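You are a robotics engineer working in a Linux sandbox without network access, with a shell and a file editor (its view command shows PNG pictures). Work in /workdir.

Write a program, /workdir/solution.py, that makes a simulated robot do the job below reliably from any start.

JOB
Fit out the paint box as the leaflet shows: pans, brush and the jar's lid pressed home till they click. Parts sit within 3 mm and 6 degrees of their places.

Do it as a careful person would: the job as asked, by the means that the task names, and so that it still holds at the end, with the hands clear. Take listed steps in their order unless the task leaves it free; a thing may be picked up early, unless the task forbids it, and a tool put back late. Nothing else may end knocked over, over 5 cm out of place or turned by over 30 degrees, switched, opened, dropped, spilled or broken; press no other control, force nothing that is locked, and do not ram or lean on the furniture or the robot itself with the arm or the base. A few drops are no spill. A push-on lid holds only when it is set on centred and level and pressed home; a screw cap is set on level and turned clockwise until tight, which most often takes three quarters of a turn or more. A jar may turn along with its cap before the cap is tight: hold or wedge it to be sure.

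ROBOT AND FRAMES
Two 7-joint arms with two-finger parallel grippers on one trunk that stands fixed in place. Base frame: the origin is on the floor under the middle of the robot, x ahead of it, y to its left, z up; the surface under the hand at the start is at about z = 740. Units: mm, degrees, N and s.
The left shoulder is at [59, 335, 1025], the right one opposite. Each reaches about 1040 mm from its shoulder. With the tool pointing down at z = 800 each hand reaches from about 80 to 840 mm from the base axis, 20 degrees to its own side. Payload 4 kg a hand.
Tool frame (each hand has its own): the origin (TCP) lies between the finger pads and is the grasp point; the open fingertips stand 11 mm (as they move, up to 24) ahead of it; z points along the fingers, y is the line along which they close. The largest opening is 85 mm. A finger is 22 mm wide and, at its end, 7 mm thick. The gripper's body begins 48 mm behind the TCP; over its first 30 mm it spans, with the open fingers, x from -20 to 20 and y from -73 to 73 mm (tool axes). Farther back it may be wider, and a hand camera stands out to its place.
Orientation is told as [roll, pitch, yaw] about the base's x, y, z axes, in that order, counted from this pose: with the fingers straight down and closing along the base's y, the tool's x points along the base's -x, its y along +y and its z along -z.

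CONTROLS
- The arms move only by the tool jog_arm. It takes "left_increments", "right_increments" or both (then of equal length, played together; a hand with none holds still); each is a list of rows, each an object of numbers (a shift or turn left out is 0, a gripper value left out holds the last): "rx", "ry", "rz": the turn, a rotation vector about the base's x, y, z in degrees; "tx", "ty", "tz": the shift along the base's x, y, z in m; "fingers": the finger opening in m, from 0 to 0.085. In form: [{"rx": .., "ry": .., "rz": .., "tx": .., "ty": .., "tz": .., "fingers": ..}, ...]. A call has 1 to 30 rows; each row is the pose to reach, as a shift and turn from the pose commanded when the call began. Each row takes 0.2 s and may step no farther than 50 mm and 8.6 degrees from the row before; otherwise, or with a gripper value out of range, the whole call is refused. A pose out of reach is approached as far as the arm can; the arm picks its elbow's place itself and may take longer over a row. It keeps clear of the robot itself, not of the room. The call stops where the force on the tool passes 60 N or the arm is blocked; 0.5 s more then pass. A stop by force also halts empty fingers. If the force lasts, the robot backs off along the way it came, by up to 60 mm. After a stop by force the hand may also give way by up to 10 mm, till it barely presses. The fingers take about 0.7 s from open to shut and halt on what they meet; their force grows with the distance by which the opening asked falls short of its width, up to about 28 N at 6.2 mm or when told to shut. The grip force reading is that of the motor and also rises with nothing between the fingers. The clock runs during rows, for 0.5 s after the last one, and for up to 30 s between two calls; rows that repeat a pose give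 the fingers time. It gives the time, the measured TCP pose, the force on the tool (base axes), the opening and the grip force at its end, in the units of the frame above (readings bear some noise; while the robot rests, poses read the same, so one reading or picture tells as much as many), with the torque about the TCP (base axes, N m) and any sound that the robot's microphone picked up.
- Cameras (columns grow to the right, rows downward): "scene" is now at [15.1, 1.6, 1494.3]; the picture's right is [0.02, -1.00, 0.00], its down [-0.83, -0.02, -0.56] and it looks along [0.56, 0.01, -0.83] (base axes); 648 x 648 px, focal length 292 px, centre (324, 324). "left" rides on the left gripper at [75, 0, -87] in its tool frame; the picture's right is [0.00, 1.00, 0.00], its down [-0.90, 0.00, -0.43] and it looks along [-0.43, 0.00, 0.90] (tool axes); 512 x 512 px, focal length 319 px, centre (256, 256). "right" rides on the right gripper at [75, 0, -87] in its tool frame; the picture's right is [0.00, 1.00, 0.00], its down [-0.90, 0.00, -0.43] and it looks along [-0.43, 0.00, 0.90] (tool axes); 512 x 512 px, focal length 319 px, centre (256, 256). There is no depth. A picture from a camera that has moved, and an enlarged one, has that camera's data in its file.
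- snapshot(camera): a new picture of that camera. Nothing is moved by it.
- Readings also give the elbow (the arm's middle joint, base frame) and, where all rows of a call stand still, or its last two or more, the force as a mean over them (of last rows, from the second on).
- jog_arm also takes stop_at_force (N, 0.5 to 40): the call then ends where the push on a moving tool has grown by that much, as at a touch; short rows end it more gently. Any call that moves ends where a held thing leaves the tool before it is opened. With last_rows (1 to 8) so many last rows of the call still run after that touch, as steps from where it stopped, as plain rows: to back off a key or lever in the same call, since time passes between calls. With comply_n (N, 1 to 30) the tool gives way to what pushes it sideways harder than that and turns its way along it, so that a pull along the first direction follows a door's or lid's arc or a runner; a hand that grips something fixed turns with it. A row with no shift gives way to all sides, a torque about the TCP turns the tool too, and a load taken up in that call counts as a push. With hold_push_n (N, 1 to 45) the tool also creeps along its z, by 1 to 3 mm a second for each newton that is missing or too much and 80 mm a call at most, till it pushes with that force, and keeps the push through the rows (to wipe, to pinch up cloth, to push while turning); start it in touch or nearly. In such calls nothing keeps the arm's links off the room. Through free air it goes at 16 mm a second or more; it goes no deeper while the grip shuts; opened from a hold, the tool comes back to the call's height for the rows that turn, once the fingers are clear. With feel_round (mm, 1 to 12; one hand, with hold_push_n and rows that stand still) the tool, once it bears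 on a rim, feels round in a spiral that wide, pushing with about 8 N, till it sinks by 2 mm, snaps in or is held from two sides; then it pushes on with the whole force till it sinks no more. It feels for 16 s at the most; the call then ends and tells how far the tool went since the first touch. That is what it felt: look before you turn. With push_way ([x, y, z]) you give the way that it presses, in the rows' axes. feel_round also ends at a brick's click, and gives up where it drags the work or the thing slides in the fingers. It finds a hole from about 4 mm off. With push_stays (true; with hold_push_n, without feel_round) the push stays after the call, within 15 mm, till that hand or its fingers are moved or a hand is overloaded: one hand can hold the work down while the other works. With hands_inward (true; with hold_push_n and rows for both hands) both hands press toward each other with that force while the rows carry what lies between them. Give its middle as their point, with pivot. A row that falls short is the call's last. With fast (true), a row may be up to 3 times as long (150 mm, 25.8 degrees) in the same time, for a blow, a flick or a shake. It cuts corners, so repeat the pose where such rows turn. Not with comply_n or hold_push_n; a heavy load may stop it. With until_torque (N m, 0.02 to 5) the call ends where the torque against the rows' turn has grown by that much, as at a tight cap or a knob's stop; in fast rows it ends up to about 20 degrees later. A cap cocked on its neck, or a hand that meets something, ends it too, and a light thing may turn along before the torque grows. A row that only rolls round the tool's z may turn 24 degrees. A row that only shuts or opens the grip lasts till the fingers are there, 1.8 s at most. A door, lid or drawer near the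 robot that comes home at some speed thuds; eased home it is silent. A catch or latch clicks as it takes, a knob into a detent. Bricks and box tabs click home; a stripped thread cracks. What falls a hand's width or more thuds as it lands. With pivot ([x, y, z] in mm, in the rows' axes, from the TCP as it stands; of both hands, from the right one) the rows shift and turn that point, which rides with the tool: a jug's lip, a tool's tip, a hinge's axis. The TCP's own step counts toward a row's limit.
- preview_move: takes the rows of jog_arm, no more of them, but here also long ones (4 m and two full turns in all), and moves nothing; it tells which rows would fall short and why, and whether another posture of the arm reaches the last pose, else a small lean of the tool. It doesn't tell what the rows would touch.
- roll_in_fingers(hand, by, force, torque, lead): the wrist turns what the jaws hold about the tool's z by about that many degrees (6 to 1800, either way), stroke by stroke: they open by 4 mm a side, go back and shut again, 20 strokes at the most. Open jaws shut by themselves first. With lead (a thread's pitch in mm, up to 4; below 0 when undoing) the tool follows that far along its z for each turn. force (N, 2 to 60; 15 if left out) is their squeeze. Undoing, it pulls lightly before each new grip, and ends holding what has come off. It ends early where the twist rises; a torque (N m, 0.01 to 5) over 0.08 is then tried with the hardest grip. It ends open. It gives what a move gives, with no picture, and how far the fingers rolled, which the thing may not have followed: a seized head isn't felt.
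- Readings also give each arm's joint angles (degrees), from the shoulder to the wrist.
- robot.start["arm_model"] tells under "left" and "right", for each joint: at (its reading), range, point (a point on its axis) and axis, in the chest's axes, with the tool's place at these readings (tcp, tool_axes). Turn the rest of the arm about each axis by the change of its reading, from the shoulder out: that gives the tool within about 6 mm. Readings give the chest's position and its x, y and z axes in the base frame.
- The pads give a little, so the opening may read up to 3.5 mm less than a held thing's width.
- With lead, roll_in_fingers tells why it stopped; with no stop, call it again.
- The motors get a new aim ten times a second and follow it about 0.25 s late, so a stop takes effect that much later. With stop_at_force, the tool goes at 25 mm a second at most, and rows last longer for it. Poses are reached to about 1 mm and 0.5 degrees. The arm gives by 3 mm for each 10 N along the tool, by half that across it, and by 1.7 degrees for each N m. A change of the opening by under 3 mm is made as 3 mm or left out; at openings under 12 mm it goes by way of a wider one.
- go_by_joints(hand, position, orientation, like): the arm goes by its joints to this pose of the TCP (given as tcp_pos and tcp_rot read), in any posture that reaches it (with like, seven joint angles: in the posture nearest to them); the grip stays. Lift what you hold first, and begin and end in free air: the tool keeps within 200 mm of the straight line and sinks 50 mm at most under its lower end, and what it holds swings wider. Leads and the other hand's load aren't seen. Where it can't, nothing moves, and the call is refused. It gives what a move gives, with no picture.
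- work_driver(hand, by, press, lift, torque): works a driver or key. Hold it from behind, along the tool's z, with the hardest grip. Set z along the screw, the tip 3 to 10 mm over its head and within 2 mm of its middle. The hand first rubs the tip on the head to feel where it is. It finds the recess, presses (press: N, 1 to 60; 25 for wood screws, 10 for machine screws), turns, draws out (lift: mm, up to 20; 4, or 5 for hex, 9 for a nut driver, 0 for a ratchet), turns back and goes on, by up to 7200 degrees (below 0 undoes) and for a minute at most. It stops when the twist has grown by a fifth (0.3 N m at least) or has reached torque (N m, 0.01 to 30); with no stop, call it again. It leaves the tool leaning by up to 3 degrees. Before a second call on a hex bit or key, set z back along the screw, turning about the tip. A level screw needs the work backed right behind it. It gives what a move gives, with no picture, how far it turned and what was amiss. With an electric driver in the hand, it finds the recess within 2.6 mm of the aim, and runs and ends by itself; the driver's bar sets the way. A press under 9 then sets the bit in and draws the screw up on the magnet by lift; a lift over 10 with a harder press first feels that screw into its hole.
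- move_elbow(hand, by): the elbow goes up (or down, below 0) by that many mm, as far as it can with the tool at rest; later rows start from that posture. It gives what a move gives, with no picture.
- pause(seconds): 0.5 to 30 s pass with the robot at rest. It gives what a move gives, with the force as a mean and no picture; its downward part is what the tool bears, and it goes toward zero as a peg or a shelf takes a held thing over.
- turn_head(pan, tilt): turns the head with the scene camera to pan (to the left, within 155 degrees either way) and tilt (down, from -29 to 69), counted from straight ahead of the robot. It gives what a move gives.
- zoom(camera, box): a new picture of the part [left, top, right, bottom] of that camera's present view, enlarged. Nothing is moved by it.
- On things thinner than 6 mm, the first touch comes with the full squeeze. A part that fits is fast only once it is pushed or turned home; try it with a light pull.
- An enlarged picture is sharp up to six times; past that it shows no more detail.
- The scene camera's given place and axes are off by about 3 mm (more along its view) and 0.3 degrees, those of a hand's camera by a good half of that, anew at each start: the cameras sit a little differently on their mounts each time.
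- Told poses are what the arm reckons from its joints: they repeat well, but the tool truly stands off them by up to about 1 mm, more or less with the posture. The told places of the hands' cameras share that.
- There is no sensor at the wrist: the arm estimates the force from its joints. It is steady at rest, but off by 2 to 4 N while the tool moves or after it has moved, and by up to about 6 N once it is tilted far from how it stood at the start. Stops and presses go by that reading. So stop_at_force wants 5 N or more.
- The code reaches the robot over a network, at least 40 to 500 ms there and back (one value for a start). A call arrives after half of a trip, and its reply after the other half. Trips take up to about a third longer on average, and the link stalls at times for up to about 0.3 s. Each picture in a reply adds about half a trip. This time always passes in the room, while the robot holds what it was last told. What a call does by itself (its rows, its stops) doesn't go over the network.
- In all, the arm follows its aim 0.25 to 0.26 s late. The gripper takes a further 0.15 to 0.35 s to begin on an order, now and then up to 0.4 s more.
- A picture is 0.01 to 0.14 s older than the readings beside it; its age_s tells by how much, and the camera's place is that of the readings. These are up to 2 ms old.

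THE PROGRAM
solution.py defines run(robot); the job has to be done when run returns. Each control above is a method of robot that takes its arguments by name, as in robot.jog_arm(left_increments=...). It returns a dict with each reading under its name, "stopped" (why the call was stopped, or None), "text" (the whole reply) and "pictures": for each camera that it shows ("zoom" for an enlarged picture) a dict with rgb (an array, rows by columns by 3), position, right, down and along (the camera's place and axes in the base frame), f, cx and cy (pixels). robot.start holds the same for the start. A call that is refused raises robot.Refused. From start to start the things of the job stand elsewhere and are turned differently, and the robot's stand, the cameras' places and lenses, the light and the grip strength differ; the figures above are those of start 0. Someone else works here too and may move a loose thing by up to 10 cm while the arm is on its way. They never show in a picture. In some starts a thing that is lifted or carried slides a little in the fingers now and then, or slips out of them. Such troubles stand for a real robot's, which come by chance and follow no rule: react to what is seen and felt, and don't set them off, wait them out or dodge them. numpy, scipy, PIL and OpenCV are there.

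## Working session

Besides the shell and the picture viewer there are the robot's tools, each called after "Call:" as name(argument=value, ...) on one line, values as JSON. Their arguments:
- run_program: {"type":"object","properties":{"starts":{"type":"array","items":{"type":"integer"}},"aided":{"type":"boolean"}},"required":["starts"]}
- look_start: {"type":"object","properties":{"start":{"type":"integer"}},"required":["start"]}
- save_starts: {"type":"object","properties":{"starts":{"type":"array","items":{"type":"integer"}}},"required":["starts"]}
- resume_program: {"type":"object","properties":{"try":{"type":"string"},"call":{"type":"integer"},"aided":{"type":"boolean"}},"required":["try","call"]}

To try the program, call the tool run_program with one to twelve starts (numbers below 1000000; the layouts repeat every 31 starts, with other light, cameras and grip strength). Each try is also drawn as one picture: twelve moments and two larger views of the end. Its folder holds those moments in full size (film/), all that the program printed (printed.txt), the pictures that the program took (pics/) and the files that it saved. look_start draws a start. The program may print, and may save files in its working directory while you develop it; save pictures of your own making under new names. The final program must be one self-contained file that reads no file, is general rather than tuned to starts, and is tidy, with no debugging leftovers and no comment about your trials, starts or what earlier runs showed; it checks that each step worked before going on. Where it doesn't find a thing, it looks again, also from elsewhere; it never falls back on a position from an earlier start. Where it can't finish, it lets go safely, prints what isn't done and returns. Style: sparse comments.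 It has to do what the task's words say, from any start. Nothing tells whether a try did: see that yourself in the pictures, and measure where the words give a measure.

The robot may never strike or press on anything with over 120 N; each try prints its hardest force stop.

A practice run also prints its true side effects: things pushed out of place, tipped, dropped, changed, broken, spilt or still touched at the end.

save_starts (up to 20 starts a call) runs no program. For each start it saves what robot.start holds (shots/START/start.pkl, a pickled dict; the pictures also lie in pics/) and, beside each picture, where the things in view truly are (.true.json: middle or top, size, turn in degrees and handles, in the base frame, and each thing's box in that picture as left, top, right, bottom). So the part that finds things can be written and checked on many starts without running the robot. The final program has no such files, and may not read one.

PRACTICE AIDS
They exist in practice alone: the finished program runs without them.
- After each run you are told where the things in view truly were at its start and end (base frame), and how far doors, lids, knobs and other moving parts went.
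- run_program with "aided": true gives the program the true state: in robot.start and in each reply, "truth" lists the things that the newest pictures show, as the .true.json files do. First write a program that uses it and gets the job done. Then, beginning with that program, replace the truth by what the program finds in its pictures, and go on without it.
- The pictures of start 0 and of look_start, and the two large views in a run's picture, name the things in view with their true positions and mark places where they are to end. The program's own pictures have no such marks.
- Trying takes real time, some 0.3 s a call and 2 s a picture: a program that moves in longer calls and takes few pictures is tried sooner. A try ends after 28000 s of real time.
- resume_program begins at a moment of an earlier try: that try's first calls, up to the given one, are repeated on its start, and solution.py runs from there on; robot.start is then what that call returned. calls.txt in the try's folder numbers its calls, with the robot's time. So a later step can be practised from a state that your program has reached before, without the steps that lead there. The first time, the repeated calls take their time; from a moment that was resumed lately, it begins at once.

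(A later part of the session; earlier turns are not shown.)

View /workdir/v/all0.png

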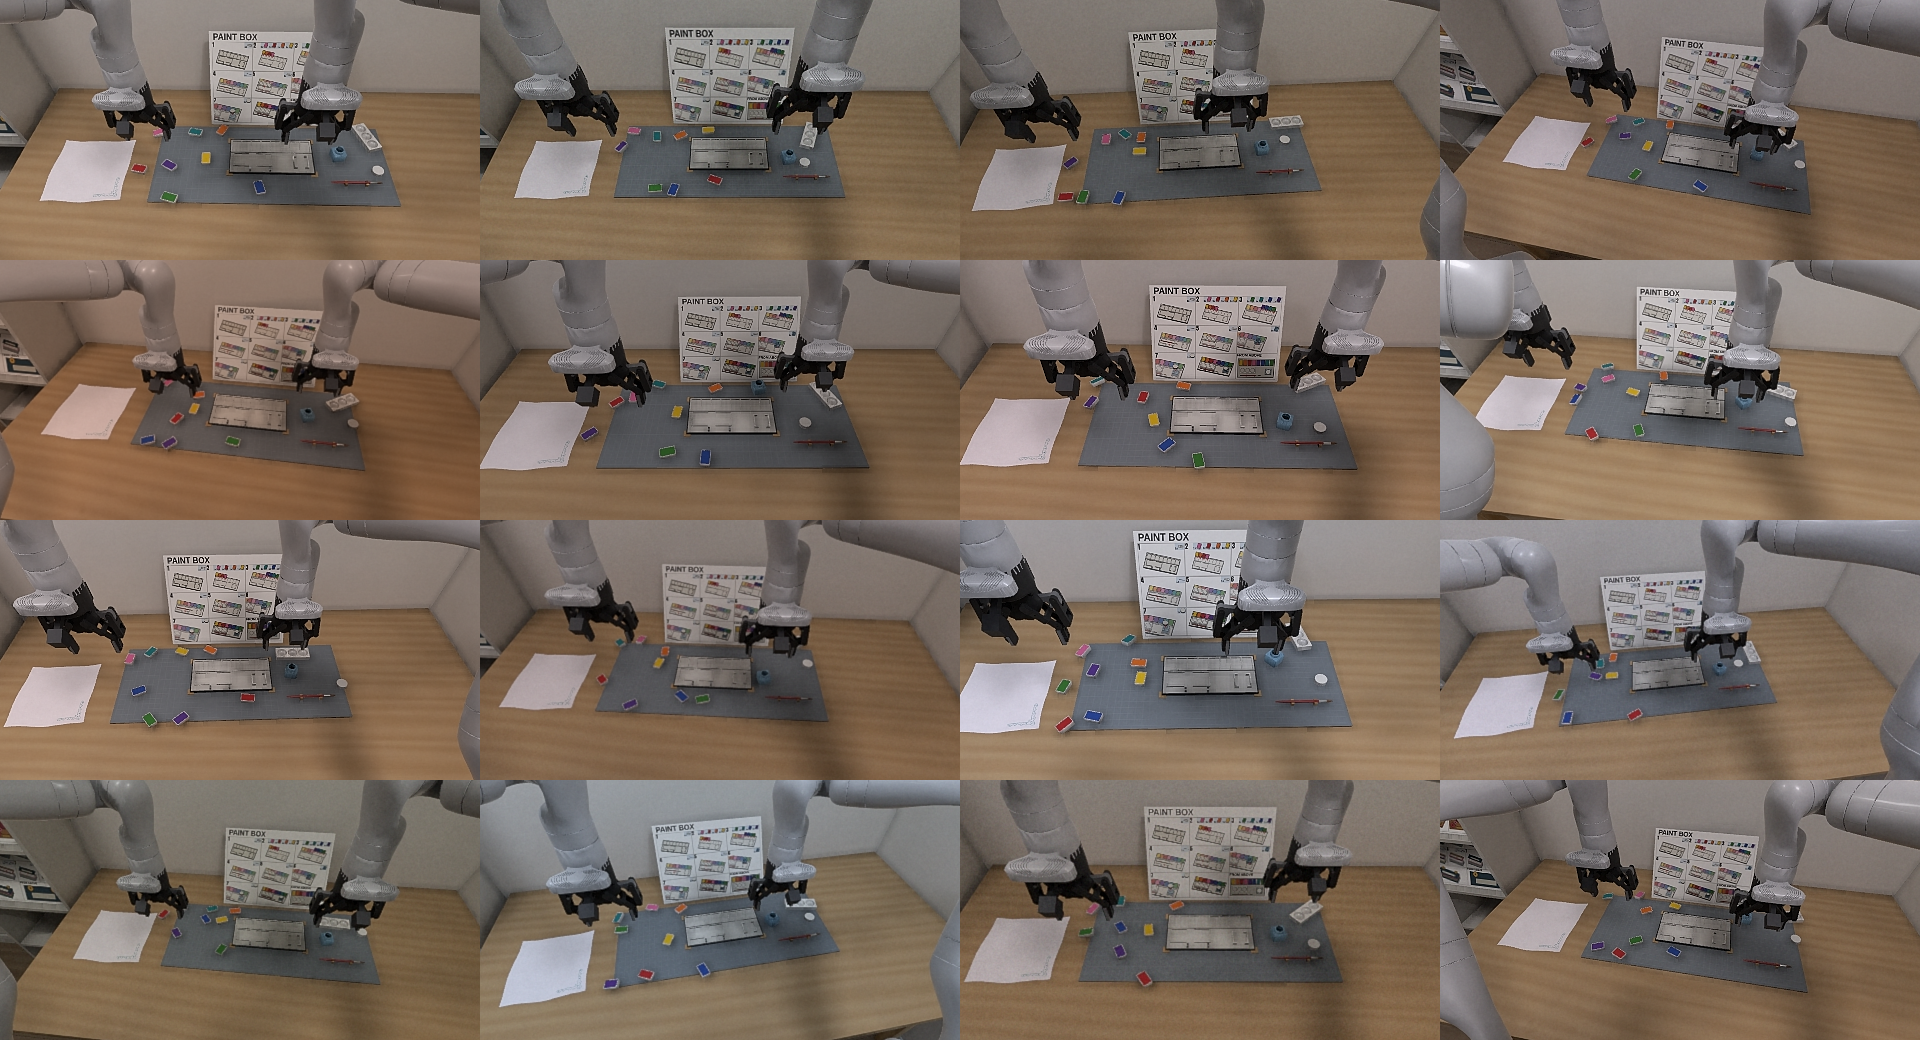

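```bash
cd /workdir; cat > base.py <<'E'
import math
import numpy as np
import cv2
from scipy.spatial.transform import Rotation as Rot

DOWN = np.diag([-1.0, 1.0, -1.0])


def pose_rot(rpy):
    return Rot.from_euler("xyz", rpy, degrees=True)


class Bot:
    def __init__(self, robot):
        self.robot = robot
        self.last = robot.start
        self.cmd = {h: (np.array(robot.start[h + "_tcp_pos"], float), pose_rot(robot.start[h + "_tcp_rot"])) for h in ("left", "right")}

    def rows(self, h, pts, step=45, ang=8, fingers=None):
        p0, r0 = self.cmd[h]
        rows = []
        p, r = p0, r0
        for q, s in pts:
            q = np.array(q, float)
            rv = (s * r.inv()).as_rotvec()
            n = max(1, math.ceil(np.linalg.norm(q - p) / step), math.ceil(np.degrees(np.linalg.norm(rv)) / ang))
            for i in range(1, n + 1):
                rows.append((p + (q - p) * i / n, Rot.from_rotvec(rv * i / n) * r))
            p, r = q, s
        return rows

    def go(self, h, p, rpy=None, fingers=None, step=45, **kw):
        r = self.cmd[h][1] if rpy is None else pose_rot(rpy)
        rows = self.rows(h, [(p, r)], step=step)
        while rows:
            part, rows = rows[:30], rows[30:]
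            p0, r0 = self.cmd[h]
            out = []
            for q, s in part:
                d = (q - p0) / 1000
                v = (s * r0.inv()).as_rotvec(degrees=True)
                row = dict(tx=d[0], ty=d[1], tz=d[2], rx=v[0], ry=v[1], rz=v[2])
                if fingers is not None:
                    row["fingers"] = fingers / 1000
                out.append({k: float(x) for k, x in row.items()})
            self.last = self.robot.jog_arm(**{h + "_increments": out}, **kw)
            self.cmd[h] = part[-1]
            if self.last["stopped"]:
                self.cmd[h] = (np.array(self.last[h + "_tcp_pos"], float), pose_rot(self.last[h + "_tcp_rot"]))
                break
        return self.last
E
cat base.py > solution.py; cat >> solution.py <<'E'

def run(robot):
    b = Bot(robot)
    r = b.go("right", [600, -40, 1000], [0, -50, 0])
    print(r["text"]); print(r.keys(), r["pictures"].keys())
    r = robot.snapshot(camera="right")
    for box in ([0,0,512,512],[100,50,356,306],[156,50,412,306]):
        r = robot.zoom(camera="right", box=box)
        print(r["text"], {k:(v if k!='rgb' else v.shape) for k,v in r["pictures"]["zoom"].items()})
    r = b.go("right", [620, -40, 880], [0, 25, 0])
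    print(r["text"])
    r = robot.snapshot(camera="right")
    r = robot.zoom(camera="right", box=[0,100,256,356])
    r = robot.zoom(camera="right", box=[256,100,512,356])
    r = b.go("right", [560, -290, 880], [0, 25, 0])
    r = robot.snapshot(camera="right")
    r = b.go("right", [740, -290, 880], [0, 25, 0])
    r = robot.snapshot(camera="right")
    r = b.go("right", [500, -400, 1000], [0, 0, 0])
    r = robot.zoom(camera="scene", box=[260,130,420,290])
    print(r["text"], {k:(v if k!='rgb' else v.shape) for k,v in r["pictures"]["zoom"].items()})
E
```

```text
(no output)
```

Call:
run_program(starts=[6], aided=true)

```text
start 6: the program ran to its end; ended at 14 s after 15 calls; force stops 0; side effects: none; picture: runs/004_start6/film.png
truly, at the start (base frame, mm): mixing dish middle [785.0, -346.0, 754.0], turned 118.0 degrees; water jar middle [611.0, -242.0, 765.0], turned -20.0 degrees; paint pan middle [616.0, 148.0, 753.0], turned -74.0 degrees; paint pan middle [760.0, 65.0, 753.0], turned 165.0 degrees; paint pan middle [708.0, 192.0, 753.0], turned 81.0 degrees; paint pan middle [794.0, 255.0, 751.0], turned 38.0 degrees; paint pan middle [687.0, 354.0, 751.0], turned -115.0 degrees; paint pan middle [526.0, 102.0, 753.0], turned -135.0 degrees; paint pan middle [782.0, 356.0, 751.0], turned -143.0 degrees; paint pan middle [476.0, 12.0, 753.0], turned -77.0 degrees; jar lid middle [595.0, -344.0, 752.0], turned 93.0 degrees; travel brush middle [537.0, -300.0, 758.0], turned -90.0 degrees; paint parts board middle [623.0, -40.0, 749.0], turned -90.0 degrees; paint box middle [643.0, -40.0, 753.0], turned -90.0 degrees
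truly, at the end (base frame, mm): mixing dish middle [785.0, -346.0, 754.0], turned 118.0 degrees; water jar middle [611.0, -242.0, 765.0], turned -20.0 degrees; paint pan middle [616.0, 148.0, 753.0], turned -74.0 degrees; paint pan middle [760.0, 65.0, 753.0], turned 165.0 degrees; paint pan middle [708.0, 192.0, 753.0], turned 81.0 degrees; paint pan middle [794.0, 255.0, 751.0], turned 38.0 degrees; paint pan middle [687.0, 354.0, 751.0], turned -115.0 degrees; paint pan middle [526.0, 102.0, 753.0], turned -135.0 degrees; paint pan middle [782.0, 356.0, 751.0], turned -143.0 degrees; paint pan middle [476.0, 12.0, 753.0], turned -77.0 degrees; jar lid middle [595.0, -344.0, 752.0], turned 93.0 degrees; travel brush middle [537.0, -300.0, 758.0], turned -90.0 degrees
', 'left_opening', 'left_grasp_force', 'left_joint angles', 'left_elbow', 'right_tcp_pos', 'right_tcp_rot', 'right_force', 'right_moment', 'right_opening', 'right_grasp_force', 'right_joint angles', 'right_elbow', "right joints allow a turn about the tool's z of", 'chest position', 'chest axes', 'head pan, tilt', 'truth', 'pictures']) dict_keys([])
1.00 times; it has an f, cx and cy of its own {'position': array([484.8, -39.1, 999.4]), 'right': array([-2.e-04,  1.e+00,  6.e-04]), 'down': array([ 2.547e-01, -5.000e-04,  9.670e-01]), 'along': array([ 9.670e-01,  4.000e-04, -2.547e-01]), 'f': 318.7, 'cx': 256.0, 'cy': 256.0, 'age_s': 0.091, 'rgb': (512, 512, 3)}
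2.00 times; it has an f, cx and cy of its own {'position': array([485. , -39.3, 999.4]), 'right': array([3.e-04, 1.e+00, 6.e-04]), 'down': array([ 2.539e-01, -7.000e-04,  9.672e-01]), 'along': array([ 9.672e-01, -1.000e-04, -2.539e-01]), 'f': 637.4, 'cx': 312.0, 'cy': 412.0, 'age_s': 0.091, 'rgb': (512, 512, 3)}
2.00 times; it has an f, cx and cy of its own {'position': array([485. , -39.4, 999.3]), 'right': array([2.e-04, 1.e+00, 4.e-04]), 'down': array([ 2.538e-01, -5.000e-04,  9.672e-01]), 'along': array([ 0.9672, -0.    , -0.2538]), 'f': 637.4, 'cx': 200.0, 'cy': 412.0, 'age_s': 0.104, 'rgb': (512, 512, 3)}
t: 5.5
left_tcp_pos: [417.5, 192.5, 1081.4]
left_tcp_rot: [0.0, 0.0, 0.1]
left_force: [0.8, -1.9, 0.0]
left_moment: [0.23, 0.13, 0.23]
left_opening: 85.1
left_grasp_force: 0.1
left_joint angles: [-2.3, 11.9, -28.9, 88.2, 5.8, 81.4, 153.0]
left_elbow: [143.1, 339.9, 1437.0]
right_tcp_pos: [617.8, -40.0, 888.8]
right_tcp_rot: [0.3, 18.8, 0.1]
right_force: [-1.8, 1.0, -0.2]
right_moment: [0.0, -0.29, 0.13]
right_opening: 85.1
right_grasp_force: 0.2
right_joint angles: [23.1, 77.5, -41.5, 2.4, 32.1, 117.4, 152.3]
right_elbow: [440.0, -175.1, 1120.0]
right hand out of reach, approached as far as the arm can: row 10 (row 10: joint 4, 6 at its end (1 is at the shoulder); short by 9.0 mm and 6.0 degrees)
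right joints allow a turn about the tool's z of: [320.0, -20.0]
chest position: [-0.2, 0.1, 1024.8]
chest axes: [[1.0, 0.0, 0.0], [0.0, 1.0, 0.0], [0.0, 0.0, 1.0]]
head pan, tilt: [1.0, 50.2]
4.05 times; it has an f, cx and cy of its own {'position': array([2.0800e+01, 1.3000e+00, 1.5017e+03]), 'right': array([ 0.0167, -0.9999,  0.    ]), 'down': array([-0.7678, -0.0128, -0.6405]), 'along': array([ 0.6404,  0.0107, -0.7679]), 'f': 1287.5, 'cx': 259.2, 'cy': 785.7, 'age_s': 0.102, 'rgb': (648, 648, 3)}
```

```bash
cd /workdir/runs/004_start6; ls . pics film; cat calls.txt; head -30 printed.txt
```

```text
.:
calls.txt
film
film.png
pics
printed.txt
solution.py

film:
00_0s.png
01_0s.png
02_6s.png
03_6s.png
04_6s.png
05_6s.png
06_14s.png
07_14s.png
08_14s.png
09_14s.png
10_14s.png
11_14s.png

pics:
000_left.json
000_left.png
000_right.json
000_right.png
000_scene.json
000_scene.png
002_right.json
002_right.png
003_zoom.json
003_zoom.png
004_zoom.json
004_zoom.png
005_zoom.json
005_zoom.png
008_right.json
008_right.png
009_zoom.json
009_zoom.png
010_zoom.json
010_zoom.png
012_right.json
012_right.png
014_right.json
014_right.png
017_zoom.json
017_zoom.png
1 2.1 s jog_arm
2 2.2 s snapshot
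3 2.3 s zoom
4 2.4 s zoom
5 2.5 s zoom
6 5.5 s jog_arm
7 5.6 s snapshot
8 5.7 s zoom
9 5.8 s zoom
10 8.2 s jog_arm
11 8.2 s snapshot
12 10.0 s jog_arm
13 10.0 s snapshot
14 13.7 s jog_arm
15 13.7 s zoom
t: 2.1
left_tcp_pos: [417.5, 192.6, 1081.3]
left_tcp_rot: [0.0, 0.0, 0.0]
left_force: [0.7, -0.1, 0.0]
left_moment: [-0.11, 0.16, 0.11]
left_opening: 85.1
left_grasp_force: 0.1
left_joint angles: [-2.3, 11.9, -28.9, 88.1, 5.8, 81.5, 153.0]
left_elbow: [144.0, 340.0, 1437.1]
right_tcp_pos: [599.8, -40.4, 1000.1]
right_tcp_rot: [-0.1, -49.7, 0.2]
right_force: [0.9, -0.3, -0.1]
right_moment: [-0.03, 0.06, -0.31]
right_opening: 85.1
right_grasp_force: 0.1
right_joint angles: [29.2, 27.2, -20.1, 104.4, 82.4, 41.3, 72.7]
right_elbow: [228.9, -241.9, 1399.9]
right joints allow a turn about the tool's z of: [250.0, -100.0]
chest position: [-0.2, 0.1, 1024.8]
chest axes: [[1.0, 0.0, 0.0], [0.0, 1.0, 0.0], [0.0, 0.0, 1.0]]
head pan, tilt: [1.0, 50.2]
dict_keys(['stopped', 'text', 't', 'left_tcp_pos', 'left_tcp_rot', 'left_force', 'left_moment', 'left_opening', 'left_grasp_force', 'left_joint angles', 'left_elbow', 'right_tcp_pos', 'right_tcp_rot', 'right_force', 'right_moment', 'right_opening', 'right_grasp_force', 'right_joint angles', 'right_elbow', "right joints allow a turn about the tool's z of", 'chest position', 'chest axes', 'head pan, tilt', 'truth', 'pictures']) dict_keys([])
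1.00 times; it has an f, cx and cy of its own {'position': array([484.8, -39.1, 999.4]), 'right': array([-2.e-04,  1.e+00,  6.e-04]), 'down': array([ 2.547e-01, -5.000e-04,  9.670e-01]), 'along': array([ 9.670e-01,  4.000e-04, -2.547e-01]), 'f': 318.7, 'cx': 256.0, 'cy': 256.0, 'age_s': 0.091, 'rgb': (512, 512, 3)}
2.00 times; it has an f, cx and cy of its own {'position': array([485. , -39.3, 999.4]), 'right': array([3.e-04, 1.e+00, 6.e-04]), 'down': array([ 2.539e-01, -7.000e-04,  9.672e-01]), 'along': array([ 9.672e-01, -1.000e-04, -2.539e-01]), 'f': 637.4, 'cx': 312.0, 'cy': 412.0, 'age_s': 0.091, 'rgb': (512, 512, 3)}
2.00 times; it has an f, cx and cy of its own {'position': array([485. , -39.4, 999.3]), 'right': array([2.e-04, 1.e+00, 4.e-04]), 'down': array([ 2.538e-01, -5.000e-04,  9.672e-01]), 'along': array([ 0.9672, -0.    , -0.2538]), 'f': 637.4, 'cx': 200.0, 'cy': 412.0, 'age_s': 0.104, 'rgb': (512, 512, 3)}
t: 5.5
left_tcp_pos: [417.5, 192.5, 1081.4]
left_tcp_rot: [0.0, 0.0, 0.1]
left_force: [0.8, -1.9, 0.0]
left_moment: [0.23, 0.13, 0.23]
```

View /workdir/runs/004_start6/film.png

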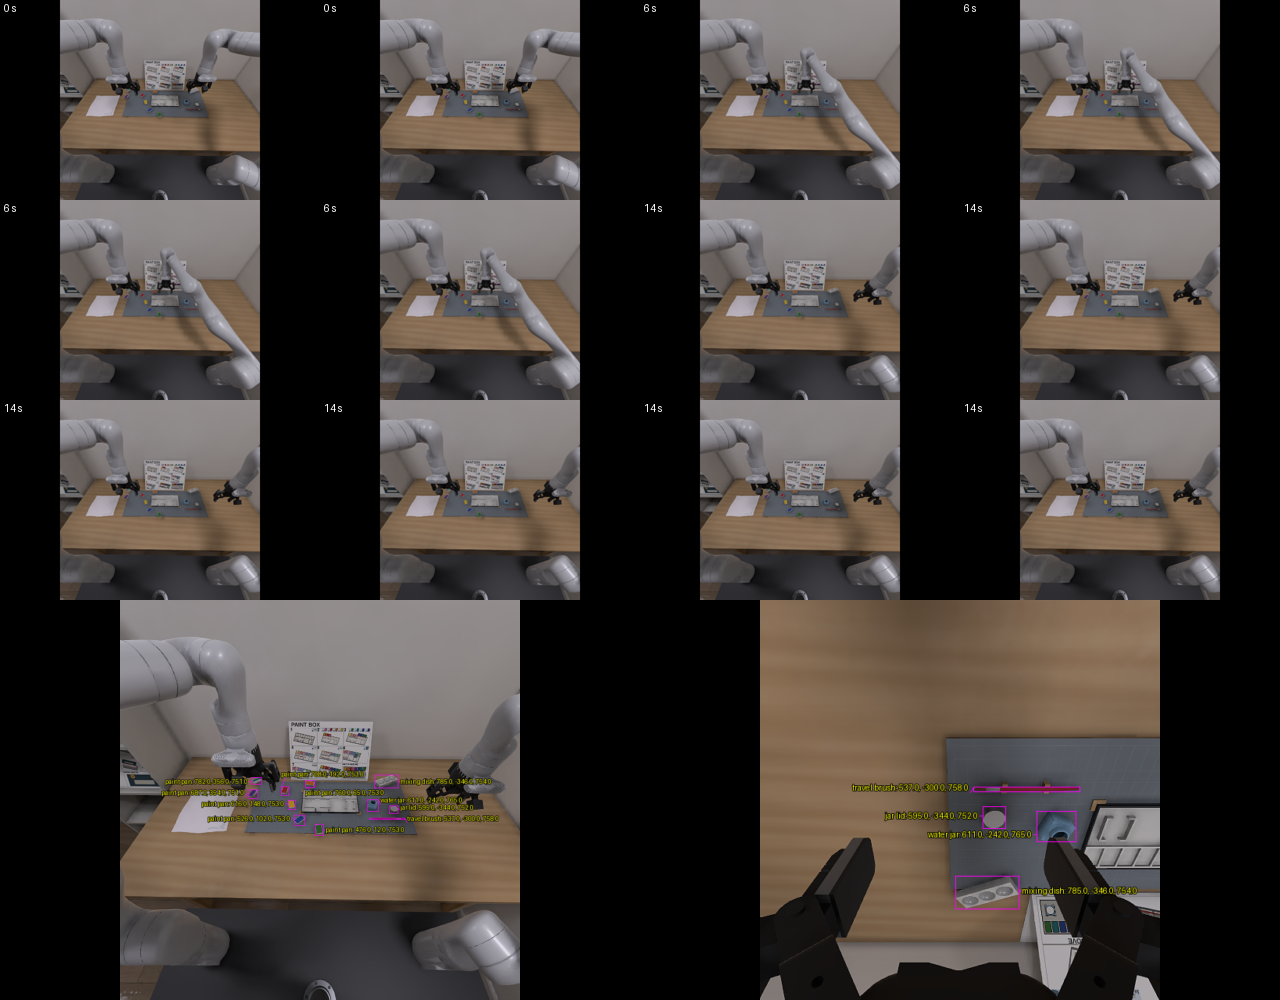

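View /workdir/runs/004_start6/pics/017_zoom.png

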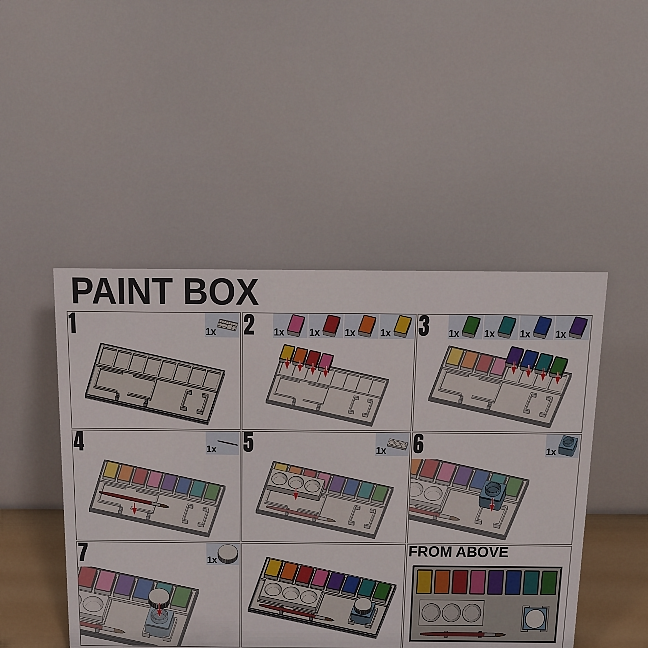

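View /workdir/runs/004_start6/pics/002_right.png

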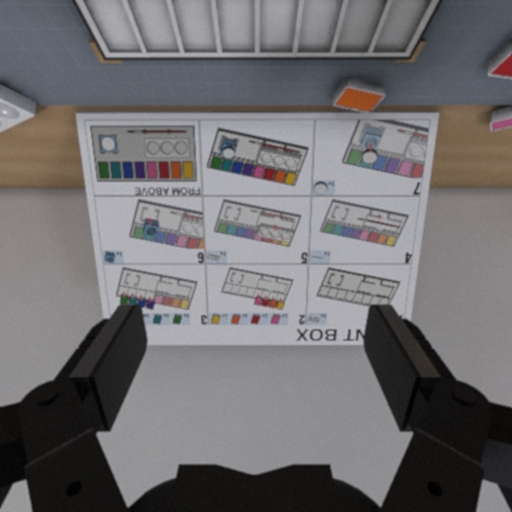

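View /workdir/runs/004_start6/pics/008_right.png

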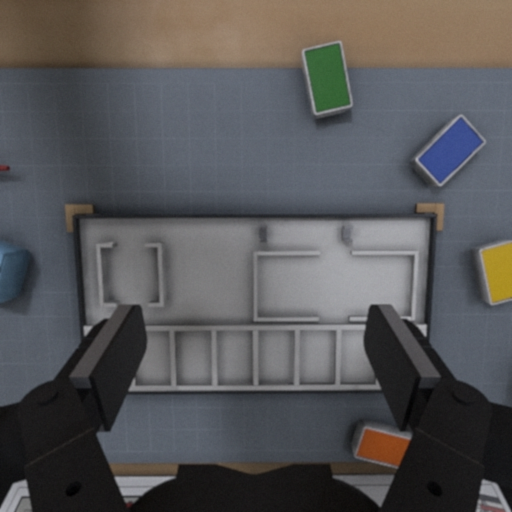

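```bash
cd /workdir; cat > mont.py <<'E'
import sys
from PIL import Image
out=sys.argv[1]; n=int(sys.argv[2]); fs=sys.argv[3:]
ims=[Image.open(f).convert('RGB') for f in fs]
w=max(i.width for i in ims); h=max(i.height for i in ims)
W=Image.new('RGB',(w*n,h*((len(ims)+n-1)//n)))
for k,i in enumerate(ims): W.paste(i,((k%n)*w,(k//n)*h))
W.save(out)
E
P=runs/004_start6/pics; python3 mont.py v/a.png 2 $P/009_zoom.png $P/010_zoom.png $P/012_right.png $P/014_right.png
```

```text
(no output)
```

View /workdir/v/a.png

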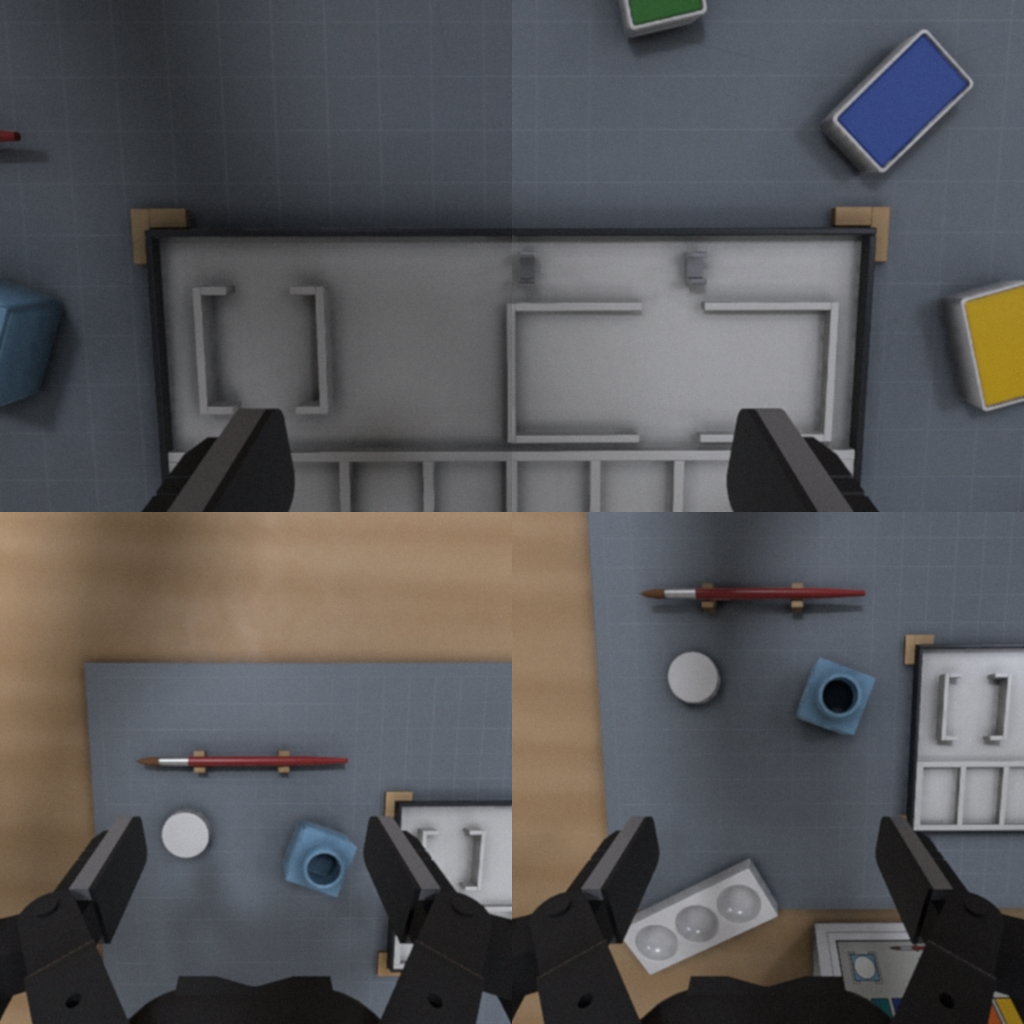

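```bash
cd /workdir; grep -o '{"name": "paint box leaflet[^}]*}' shots/{4,5,8,16}/pics/*.true.json | head -4; cat base.py > solution.py; cat >> solution.py <<'E'

import pickle
def proj(p, X):
    v = np.array(X, float) - p["position"]
    return p["cx"] + p["f"] * v @ p["right"] / (v @ p["along"]), p["cy"] + p["f"] * v @ p["down"] / (v @ p["along"])

def run(robot):
    b = Bot(robot)
    out = {}
    def look(h, name, targets):
        r = robot.snapshot(camera=h)
        p = r["pictures"][h]
        out[name] = p
        for k, (X, w) in enumerate(targets):
            u, v = proj(p, X)
            u = min(max(u, w / 2), 512 - w / 2); v = min(max(v, w / 2), 512 - w / 2)
            r = robot.zoom(camera=h, box=[int(u - w / 2), int(v - w / 2), int(u + w / 2), int(v + w / 2)])
            out[name + str(k)] = r["pictures"]["zoom"]
        print(name, b.last[h + "_tcp_pos"], b.last[h + "_tcp_rot"], b.last["stopped"], b.last[h + "_joint angles"])
    T = {t["name"]: np.array(t["centre"]) for t in robot.start["truth"]} if isinstance(robot.start["truth"], list) else None
    print(T)
    B = T["paint box"]
    b.go("left", [450, 400, 950])
    b.go("right", B + [0, -60, 90], [0, 0, 0]); look("right", "a", [(B + [0, -70, 0], 256), (B + [-40, 20, 0], 200)])
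    b.go("right", B + [0, 60, 90], [0, 0, 0]); look("right", "b", [(B + [0, 70, 0], 256)])
    b.go("right", B + [-50, -10, 60], [0, -35, -90]); 
    b.go("right", B + [-50, 50, 50], [35, 0, -90]); look("right", "c", [(B + [-50, 10, 0], 128)])
    b.go("right", B + [-50, -30, 50], [-35, 0, -90]); look("right", "d", [(B + [-50, 10, 0], 128)])
    b.go("right", B + [-50, -60, 60], [0, -35, 0]); look("right", "e", [(B + [-30, -100, 0], 128), (B + [40, -60, 0], 128)])
    J = T["water jar"]; L = T["jar lid"]; D = T["mixing dish"]; R = T["travel brush"]
    b.go("right", J + [-20, 0, 80], [0, 0, 0])
    b.go("right", J + [-20, 0, 70], [0, -40, 0]); look("right", "j", [(J, 160)])
    b.go("right", L + [-20, 0, 80], [0, -40, 0]); look("right", "l", [(L, 128)])
    b.go("right", R + [-20, 0, 60], [0, -40, 0]); look("right", "r", [(R + [0, 40, 0], 200), (R + [0, -40, 0], 200)])
    b.go("right", R + [60, 0, 90], [0, 0, 0]); look("right", "s", [(R, 340)])
    b.go("right", D + [-20, 0, 80], [0, -40, 0]); look("right", "m", [(D, 256)])
    pickle.dump(out, open("views.pkl", "wb"))
    print(robot.start["truth"])
E
```

```text
shots/4/pics/000_left.true.json:{"name": "paint box leaflet", "centre": [901.0, 21.0, 873.0], "size": [420.0, 193.0, 265.0], "yaw": -90.0, "tilt": 0, "foot_top_z": [740.0, 1005.0], "box": [0, 392, 247, 512]}
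shots/4/pics/000_right.true.json:{"name": "paint box leaflet", "centre": [901.0, 21.0, 873.0], "size": [420.0, 193.0, 265.0], "yaw": -90.0, "tilt": 0, "foot_top_z": [740.0, 1005.0], "box": [207, 368, 512, 512]}
shots/4/pics/000_scene.true.json:{"name": "paint box leaflet", "centre": [901.0, 21.0, 873.0], "size": [420.0, 193.0, 265.0], "yaw": -90.0, "tilt": 0, "foot_top_z": [740.0, 1005.0], "box": [297, 250, 407, 333]}
shots/5/pics/000_left.true.json:{"name": "paint box leaflet", "centre": [896.0, -72.0, 873.0], "size": [420.0, 193.0, 265.0], "yaw": -89.0, "tilt": 0, "foot_top_z": [740.0, 1005.0], "box": [0, 384, 228, 512]}
```

Call:
run_program(starts=[0], aided=true)

```text
start 0: the program ran to its end; ended at 53 s after 36 calls; force stops 0; side effects: none; picture: runs/005_start0/film.png
truly, at the start (base frame, mm): mixing dish middle [732.0, -421.0, 754.0], turned 19.0 degrees; water jar middle [647.0, -308.0, 765.0], turned -80.0 degrees; paint pan middle [626.0, 125.0, 753.0], turned -87.0 degrees; paint pan middle [756.0, 78.0, 753.0], turned 64.0 degrees; paint pan middle [583.0, 338.0, 747.0], turned 168.0 degrees; paint pan middle [744.0, 299.0, 751.0], turned -164.0 degrees; paint pan middle [595.0, 241.0, 753.0], turned 149.0 degrees; paint pan middle [514.0, -48.0, 753.0], turned -75.0 degrees; paint pan middle [744.0, 172.0, 753.0], turned -12.0 degrees; paint pan middle [473.0, 222.0, 753.0], turned -16.0 degrees; jar lid middle [587.0, -427.0, 752.0], turned 31.0 degrees; travel brush middle [537.0, -350.0, 758.0], turned -90.0 degrees; paint parts board middle [623.0, -90.0, 749.0], turned -90.0 degrees; paint box middle [643.0, -90.0, 753.0], turned -90.0 degrees; teal stitched napkin middle [586.0, 502.0, 741.0], its own corners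 [[718.0, 381.0, 741.0], [709.0, 625.0, 742.0], [462.0, 618.0, 741.0], [471.0, 374.0, 743.0]], 100% lying open
truly, at the end (base frame, mm): mixing dish middle [732.0, -421.0, 754.0], turned 19.0 degrees; water jar middle [647.0, -308.0, 765.0], turned -80.0 degrees; paint pan middle [626.0, 125.0, 753.0], turned -87.0 degrees; paint pan middle [756.0, 78.0, 753.0], turned 64.0 degrees; paint pan middle [583.0, 338.0, 747.0], turned 168.0 degrees; paint pan middle [744.0, 299.0, 751.0], turned -164.0 degrees; paint pan middle [595.0, 241.0, 753.0], turned 149.0 degrees; paint pan middle [514.0, -48.0, 753.0], turned -75.0 degrees; paint pan middle [744.0, 172.0, 753.0], turned -12.0 degrees; paint pan middle [473.0, 222.0, 753.0], turned -16.0 degrees; jar lid middle [587.0, -427.0, 752.0], turned 31.0 degrees; travel brush middle [537.0, -350.0, 758.0], turned -90.0 degrees; teal stitched napkin middle [586.0, 502.0, 741.0], its own corners [[718.0, 381.0, 741.0], [709.0, 625.0, 742.0], [462.0, 618.0, 741.0], [471.0, 374.0, 743.0]], 100% lying open; paint box middle [643.0, -90.0, 753.0], turned -90.0 degrees; paint parts board middle [623.0, -90.0, 749.0], turned -90.0 degrees; paint box leaflet middle [893.0, -90.0, 873.0], turned -90.0 degrees
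 53.0, 142.7, 46.5, -53.8, 132.4]
s [596.2, -349.1, 848.0] [2.3, 0.0, -0.2] None [25.9, 51.5, 55.4, 84.7, 133.8, -68.7, 37.3]
m [711.3, -419.6, 833.8] [2.5, -39.6, -0.4] None [8.1, 46.5, 32.3, 103.3, 74.7, -30.4, 103.5]
[{'name': 'mixing dish', 'centre': [732.0, -421.0, 754.0], 'size': [120.0, 48.0, 16.0], 'yaw': 19.0, 'tilt': 0, 'foot_top_z': [746.0, 762.0]}, {'name': 'water jar', 'centre': [647.0, -308.0, 765.0], 'size': [42.0, 42.0, 39.0], 'yaw': -80.0, 'tilt': 0, 'foot_top_z': [746.0, 785.0]}, {'name': 'paint pan', 'centre': [626.0, 125.0, 753.0], 'size': [28.0, 45.0, 14.0], 'yaw': -87.0, 'tilt': 0, 'foot_top_z': [746.0, 760.0]}, {'name': 'paint pan', 'centre': [756.0, 78.0, 753.0], 'size': [28.0, 45.0, 14.0], 'yaw': 64.0, 'tilt': 0, 'foot_top_z': [746.0, 760.0]}, {'name': 'paint pan', 'centre': [583.0, 338.0, 747.0], 'size': [28.0, 45.0, 14.0], 'yaw': 168.0, 'tilt': 0, 'foot_top_z': [740.0, 754.0]}, {'name': 'paint pan', 'centre': [744.0, 299.0, 751.0], 'size': [28.0, 45.0, 14.0], 'yaw': -164.0, 'tilt': 11, 'foot_top_z': [740.0, 763.0]}, {'name': 'paint pan', 'centre': [595.0, 241.0, 753.0], 'size': [28.0, 45.0, 14.0], 'yaw': 149.0, 'tilt': 0, 'foot_top_z': [746.0, 760.0]}, {'name': 'paint pan', 'centre': [514.0, -48.0, 753.0], 'size': [28.0, 45.0, 14.0], 'yaw': -75.0, 'tilt': 0, 'foot_top_z': [746.0, 760.0]}, {'name': 'paint pan', 'centre': [744.0, 172.0, 753.0], 'size': [28.0, 45.0, 14.0], 'yaw': -12.0, 'tilt': 0, 'foot_top_z': [746.0, 760.0]}, {'name': 'paint pan', 'centre': [473.0, 222.0, 753.0], 'size': [28.0, 45.0, 14.0], 'yaw': -16.0, 'tilt': 0, 'foot_top_z': [746.0, 760.0]}, {'name': 'jar lid', 'centre': [587.0, -427.0, 752.0], 'size': [36.0, 36.0, 13.0], 'yaw': 31.0, 'tilt': 0, 'foot_top_z': [746.0, 759.0]}, {'name': 'travel brush', 'centre': [537.0, -350.0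, 758.0], 'size': [160.0, 7.0, 7.0], 'yaw': -90.0, 'tilt': 15, 'foot_top_z': [754.0, 763.0]}, {'name': 'paint parts board', 'centre': [623.0, -90.0, 749.0], 'size': [760.0, 320.0, 18.0], 'yaw': -90.0, 'tilt': 0, 'foot_top_z': [740.0, 758.0]}, {'name': 'paint box', 'centre': [643.0, -90.0, 753.0], 'size': [276.0, 144.0, 14.0], 'yaw': -90.0, 'tilt': 0, 'foot_top_z': [746.0, 760.0]}, {'name': 'teal stitched napkin', 'centre': [586.0, 502.0, 741.0], 'corners': [[462.0, 618.0, 741.0], [471.0, 374.0, 743.0], [718.0, 381.0, 741.0], [709.0, 625.0, 742.0]], 'top_z': 743.0, 'own_corners': [[718.0, 381.0, 741.0], [709.0, 625.0, 742.0], [462.0, 618.0, 741.0], [471.0, 374.0, 743.0]], 'lies_open': 1.0}]
```

```bash
cd /workdir; ls runs/005_start0; cut -c1-200 runs/005_start0/printed.txt | head -12; python3 -c "
import pickle,numpy as np,cv2
V=pickle.load(open('runs/005_start0/views.pkl','rb'))
print(list(V))
from PIL import Image
for k,p in V.items():
    im=p['rgb'].astype(float); im=np.clip(im/np.percentile(im,99.5),0,1)**0.8*255
    Image.fromarray(im.astype('uint8')).save(f'v/g_{k}.png')
"; python3 mont.py v/a.png 3 v/g_{a0,a1,c0,d0,e0,e1}.png;  python3 mont.py v/b.png 3 v/g_{j0,l0,r0,r1,s0,m0}.png
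```

```text
calls.txt
film
film.png
pics
printed.txt
solution.py
views.pkl
{'mixing dish': array([ 732., -421.,  754.]), 'water jar': array([ 647., -308.,  765.]), 'paint pan': array([473., 222., 753.]), 'jar lid': array([ 587., -427.,  752.]), 'travel brush': array([ 537., 
a [643.4, -150.2, 843.3] [0.0, 0.2, 0.1] None [4.1, 54.7, -29.3, 63.6, 25.5, 67.8, 147.7]
b [642.9, -31.0, 843.1] [0.0, 0.0, 0.0] None [17.2, 60.8, -28.3, 49.3, 25.4, 74.7, 140.9]
c [592.4, -41.0, 803.2] [35.0, -0.1, -89.9] None [54.9, 46.1, 24.1, 104.9, 49.9, 7.0, -0.1]
d [591.3, -118.7, 802.8] [-32.9, 0.3, -90.2] None [15.3, 82.6, -15.3, 11.4, 3.8, 117.4, 69.1]
e [591.5, -148.9, 813.1] [2.1, -34.9, 0.1] None [55.9, 46.0, 44.9, 118.0, 61.2, -17.8, 85.6]
j [626.1, -305.7, 835.0] [2.1, -39.7, 0.1] None [35.1, 44.7, 48.4, 122.5, 55.2, -35.0, 110.9]
l [565.4, -425.4, 832.0] [2.2, -39.7, 0.1] None [17.8, 45.1, 53.6, 130.6, 61.2, -52.6, 125.3]
r [516.3, -348.5, 818.0] [2.1, -39.7, 0.1] None [30.0, 45.3, 53.0, 142.7, 46.5, -53.8, 132.4]
s [596.2, -349.1, 848.0] [2.3, 0.0, -0.2] None [25.9, 51.5, 55.4, 84.7, 133.8, -68.7, 37.3]
m [711.3, -419.6, 833.8] [2.5, -39.6, -0.4] None [8.1, 46.5, 32.3, 103.3, 74.7, -30.4, 103.5]
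[{'name': 'mixing dish', 'centre': [732.0, -421.0, 754.0], 'size': [120.0, 48.0, 16.0], 'yaw': 19.0, 'tilt': 0, 'foot_top_z': [746.0, 762.0]}, {'name': 'water jar', 'centre': [647.0, -308.0, 765.0], '
['a', 'a0', 'a1', 'b', 'b0', 'c', 'c0', 'd', 'd0', 'e', 'e0', 'e1', 'j', 'j0', 'l', 'l0', 'r', 'r0', 'r1', 's', 's0', 'm', 'm0']
```

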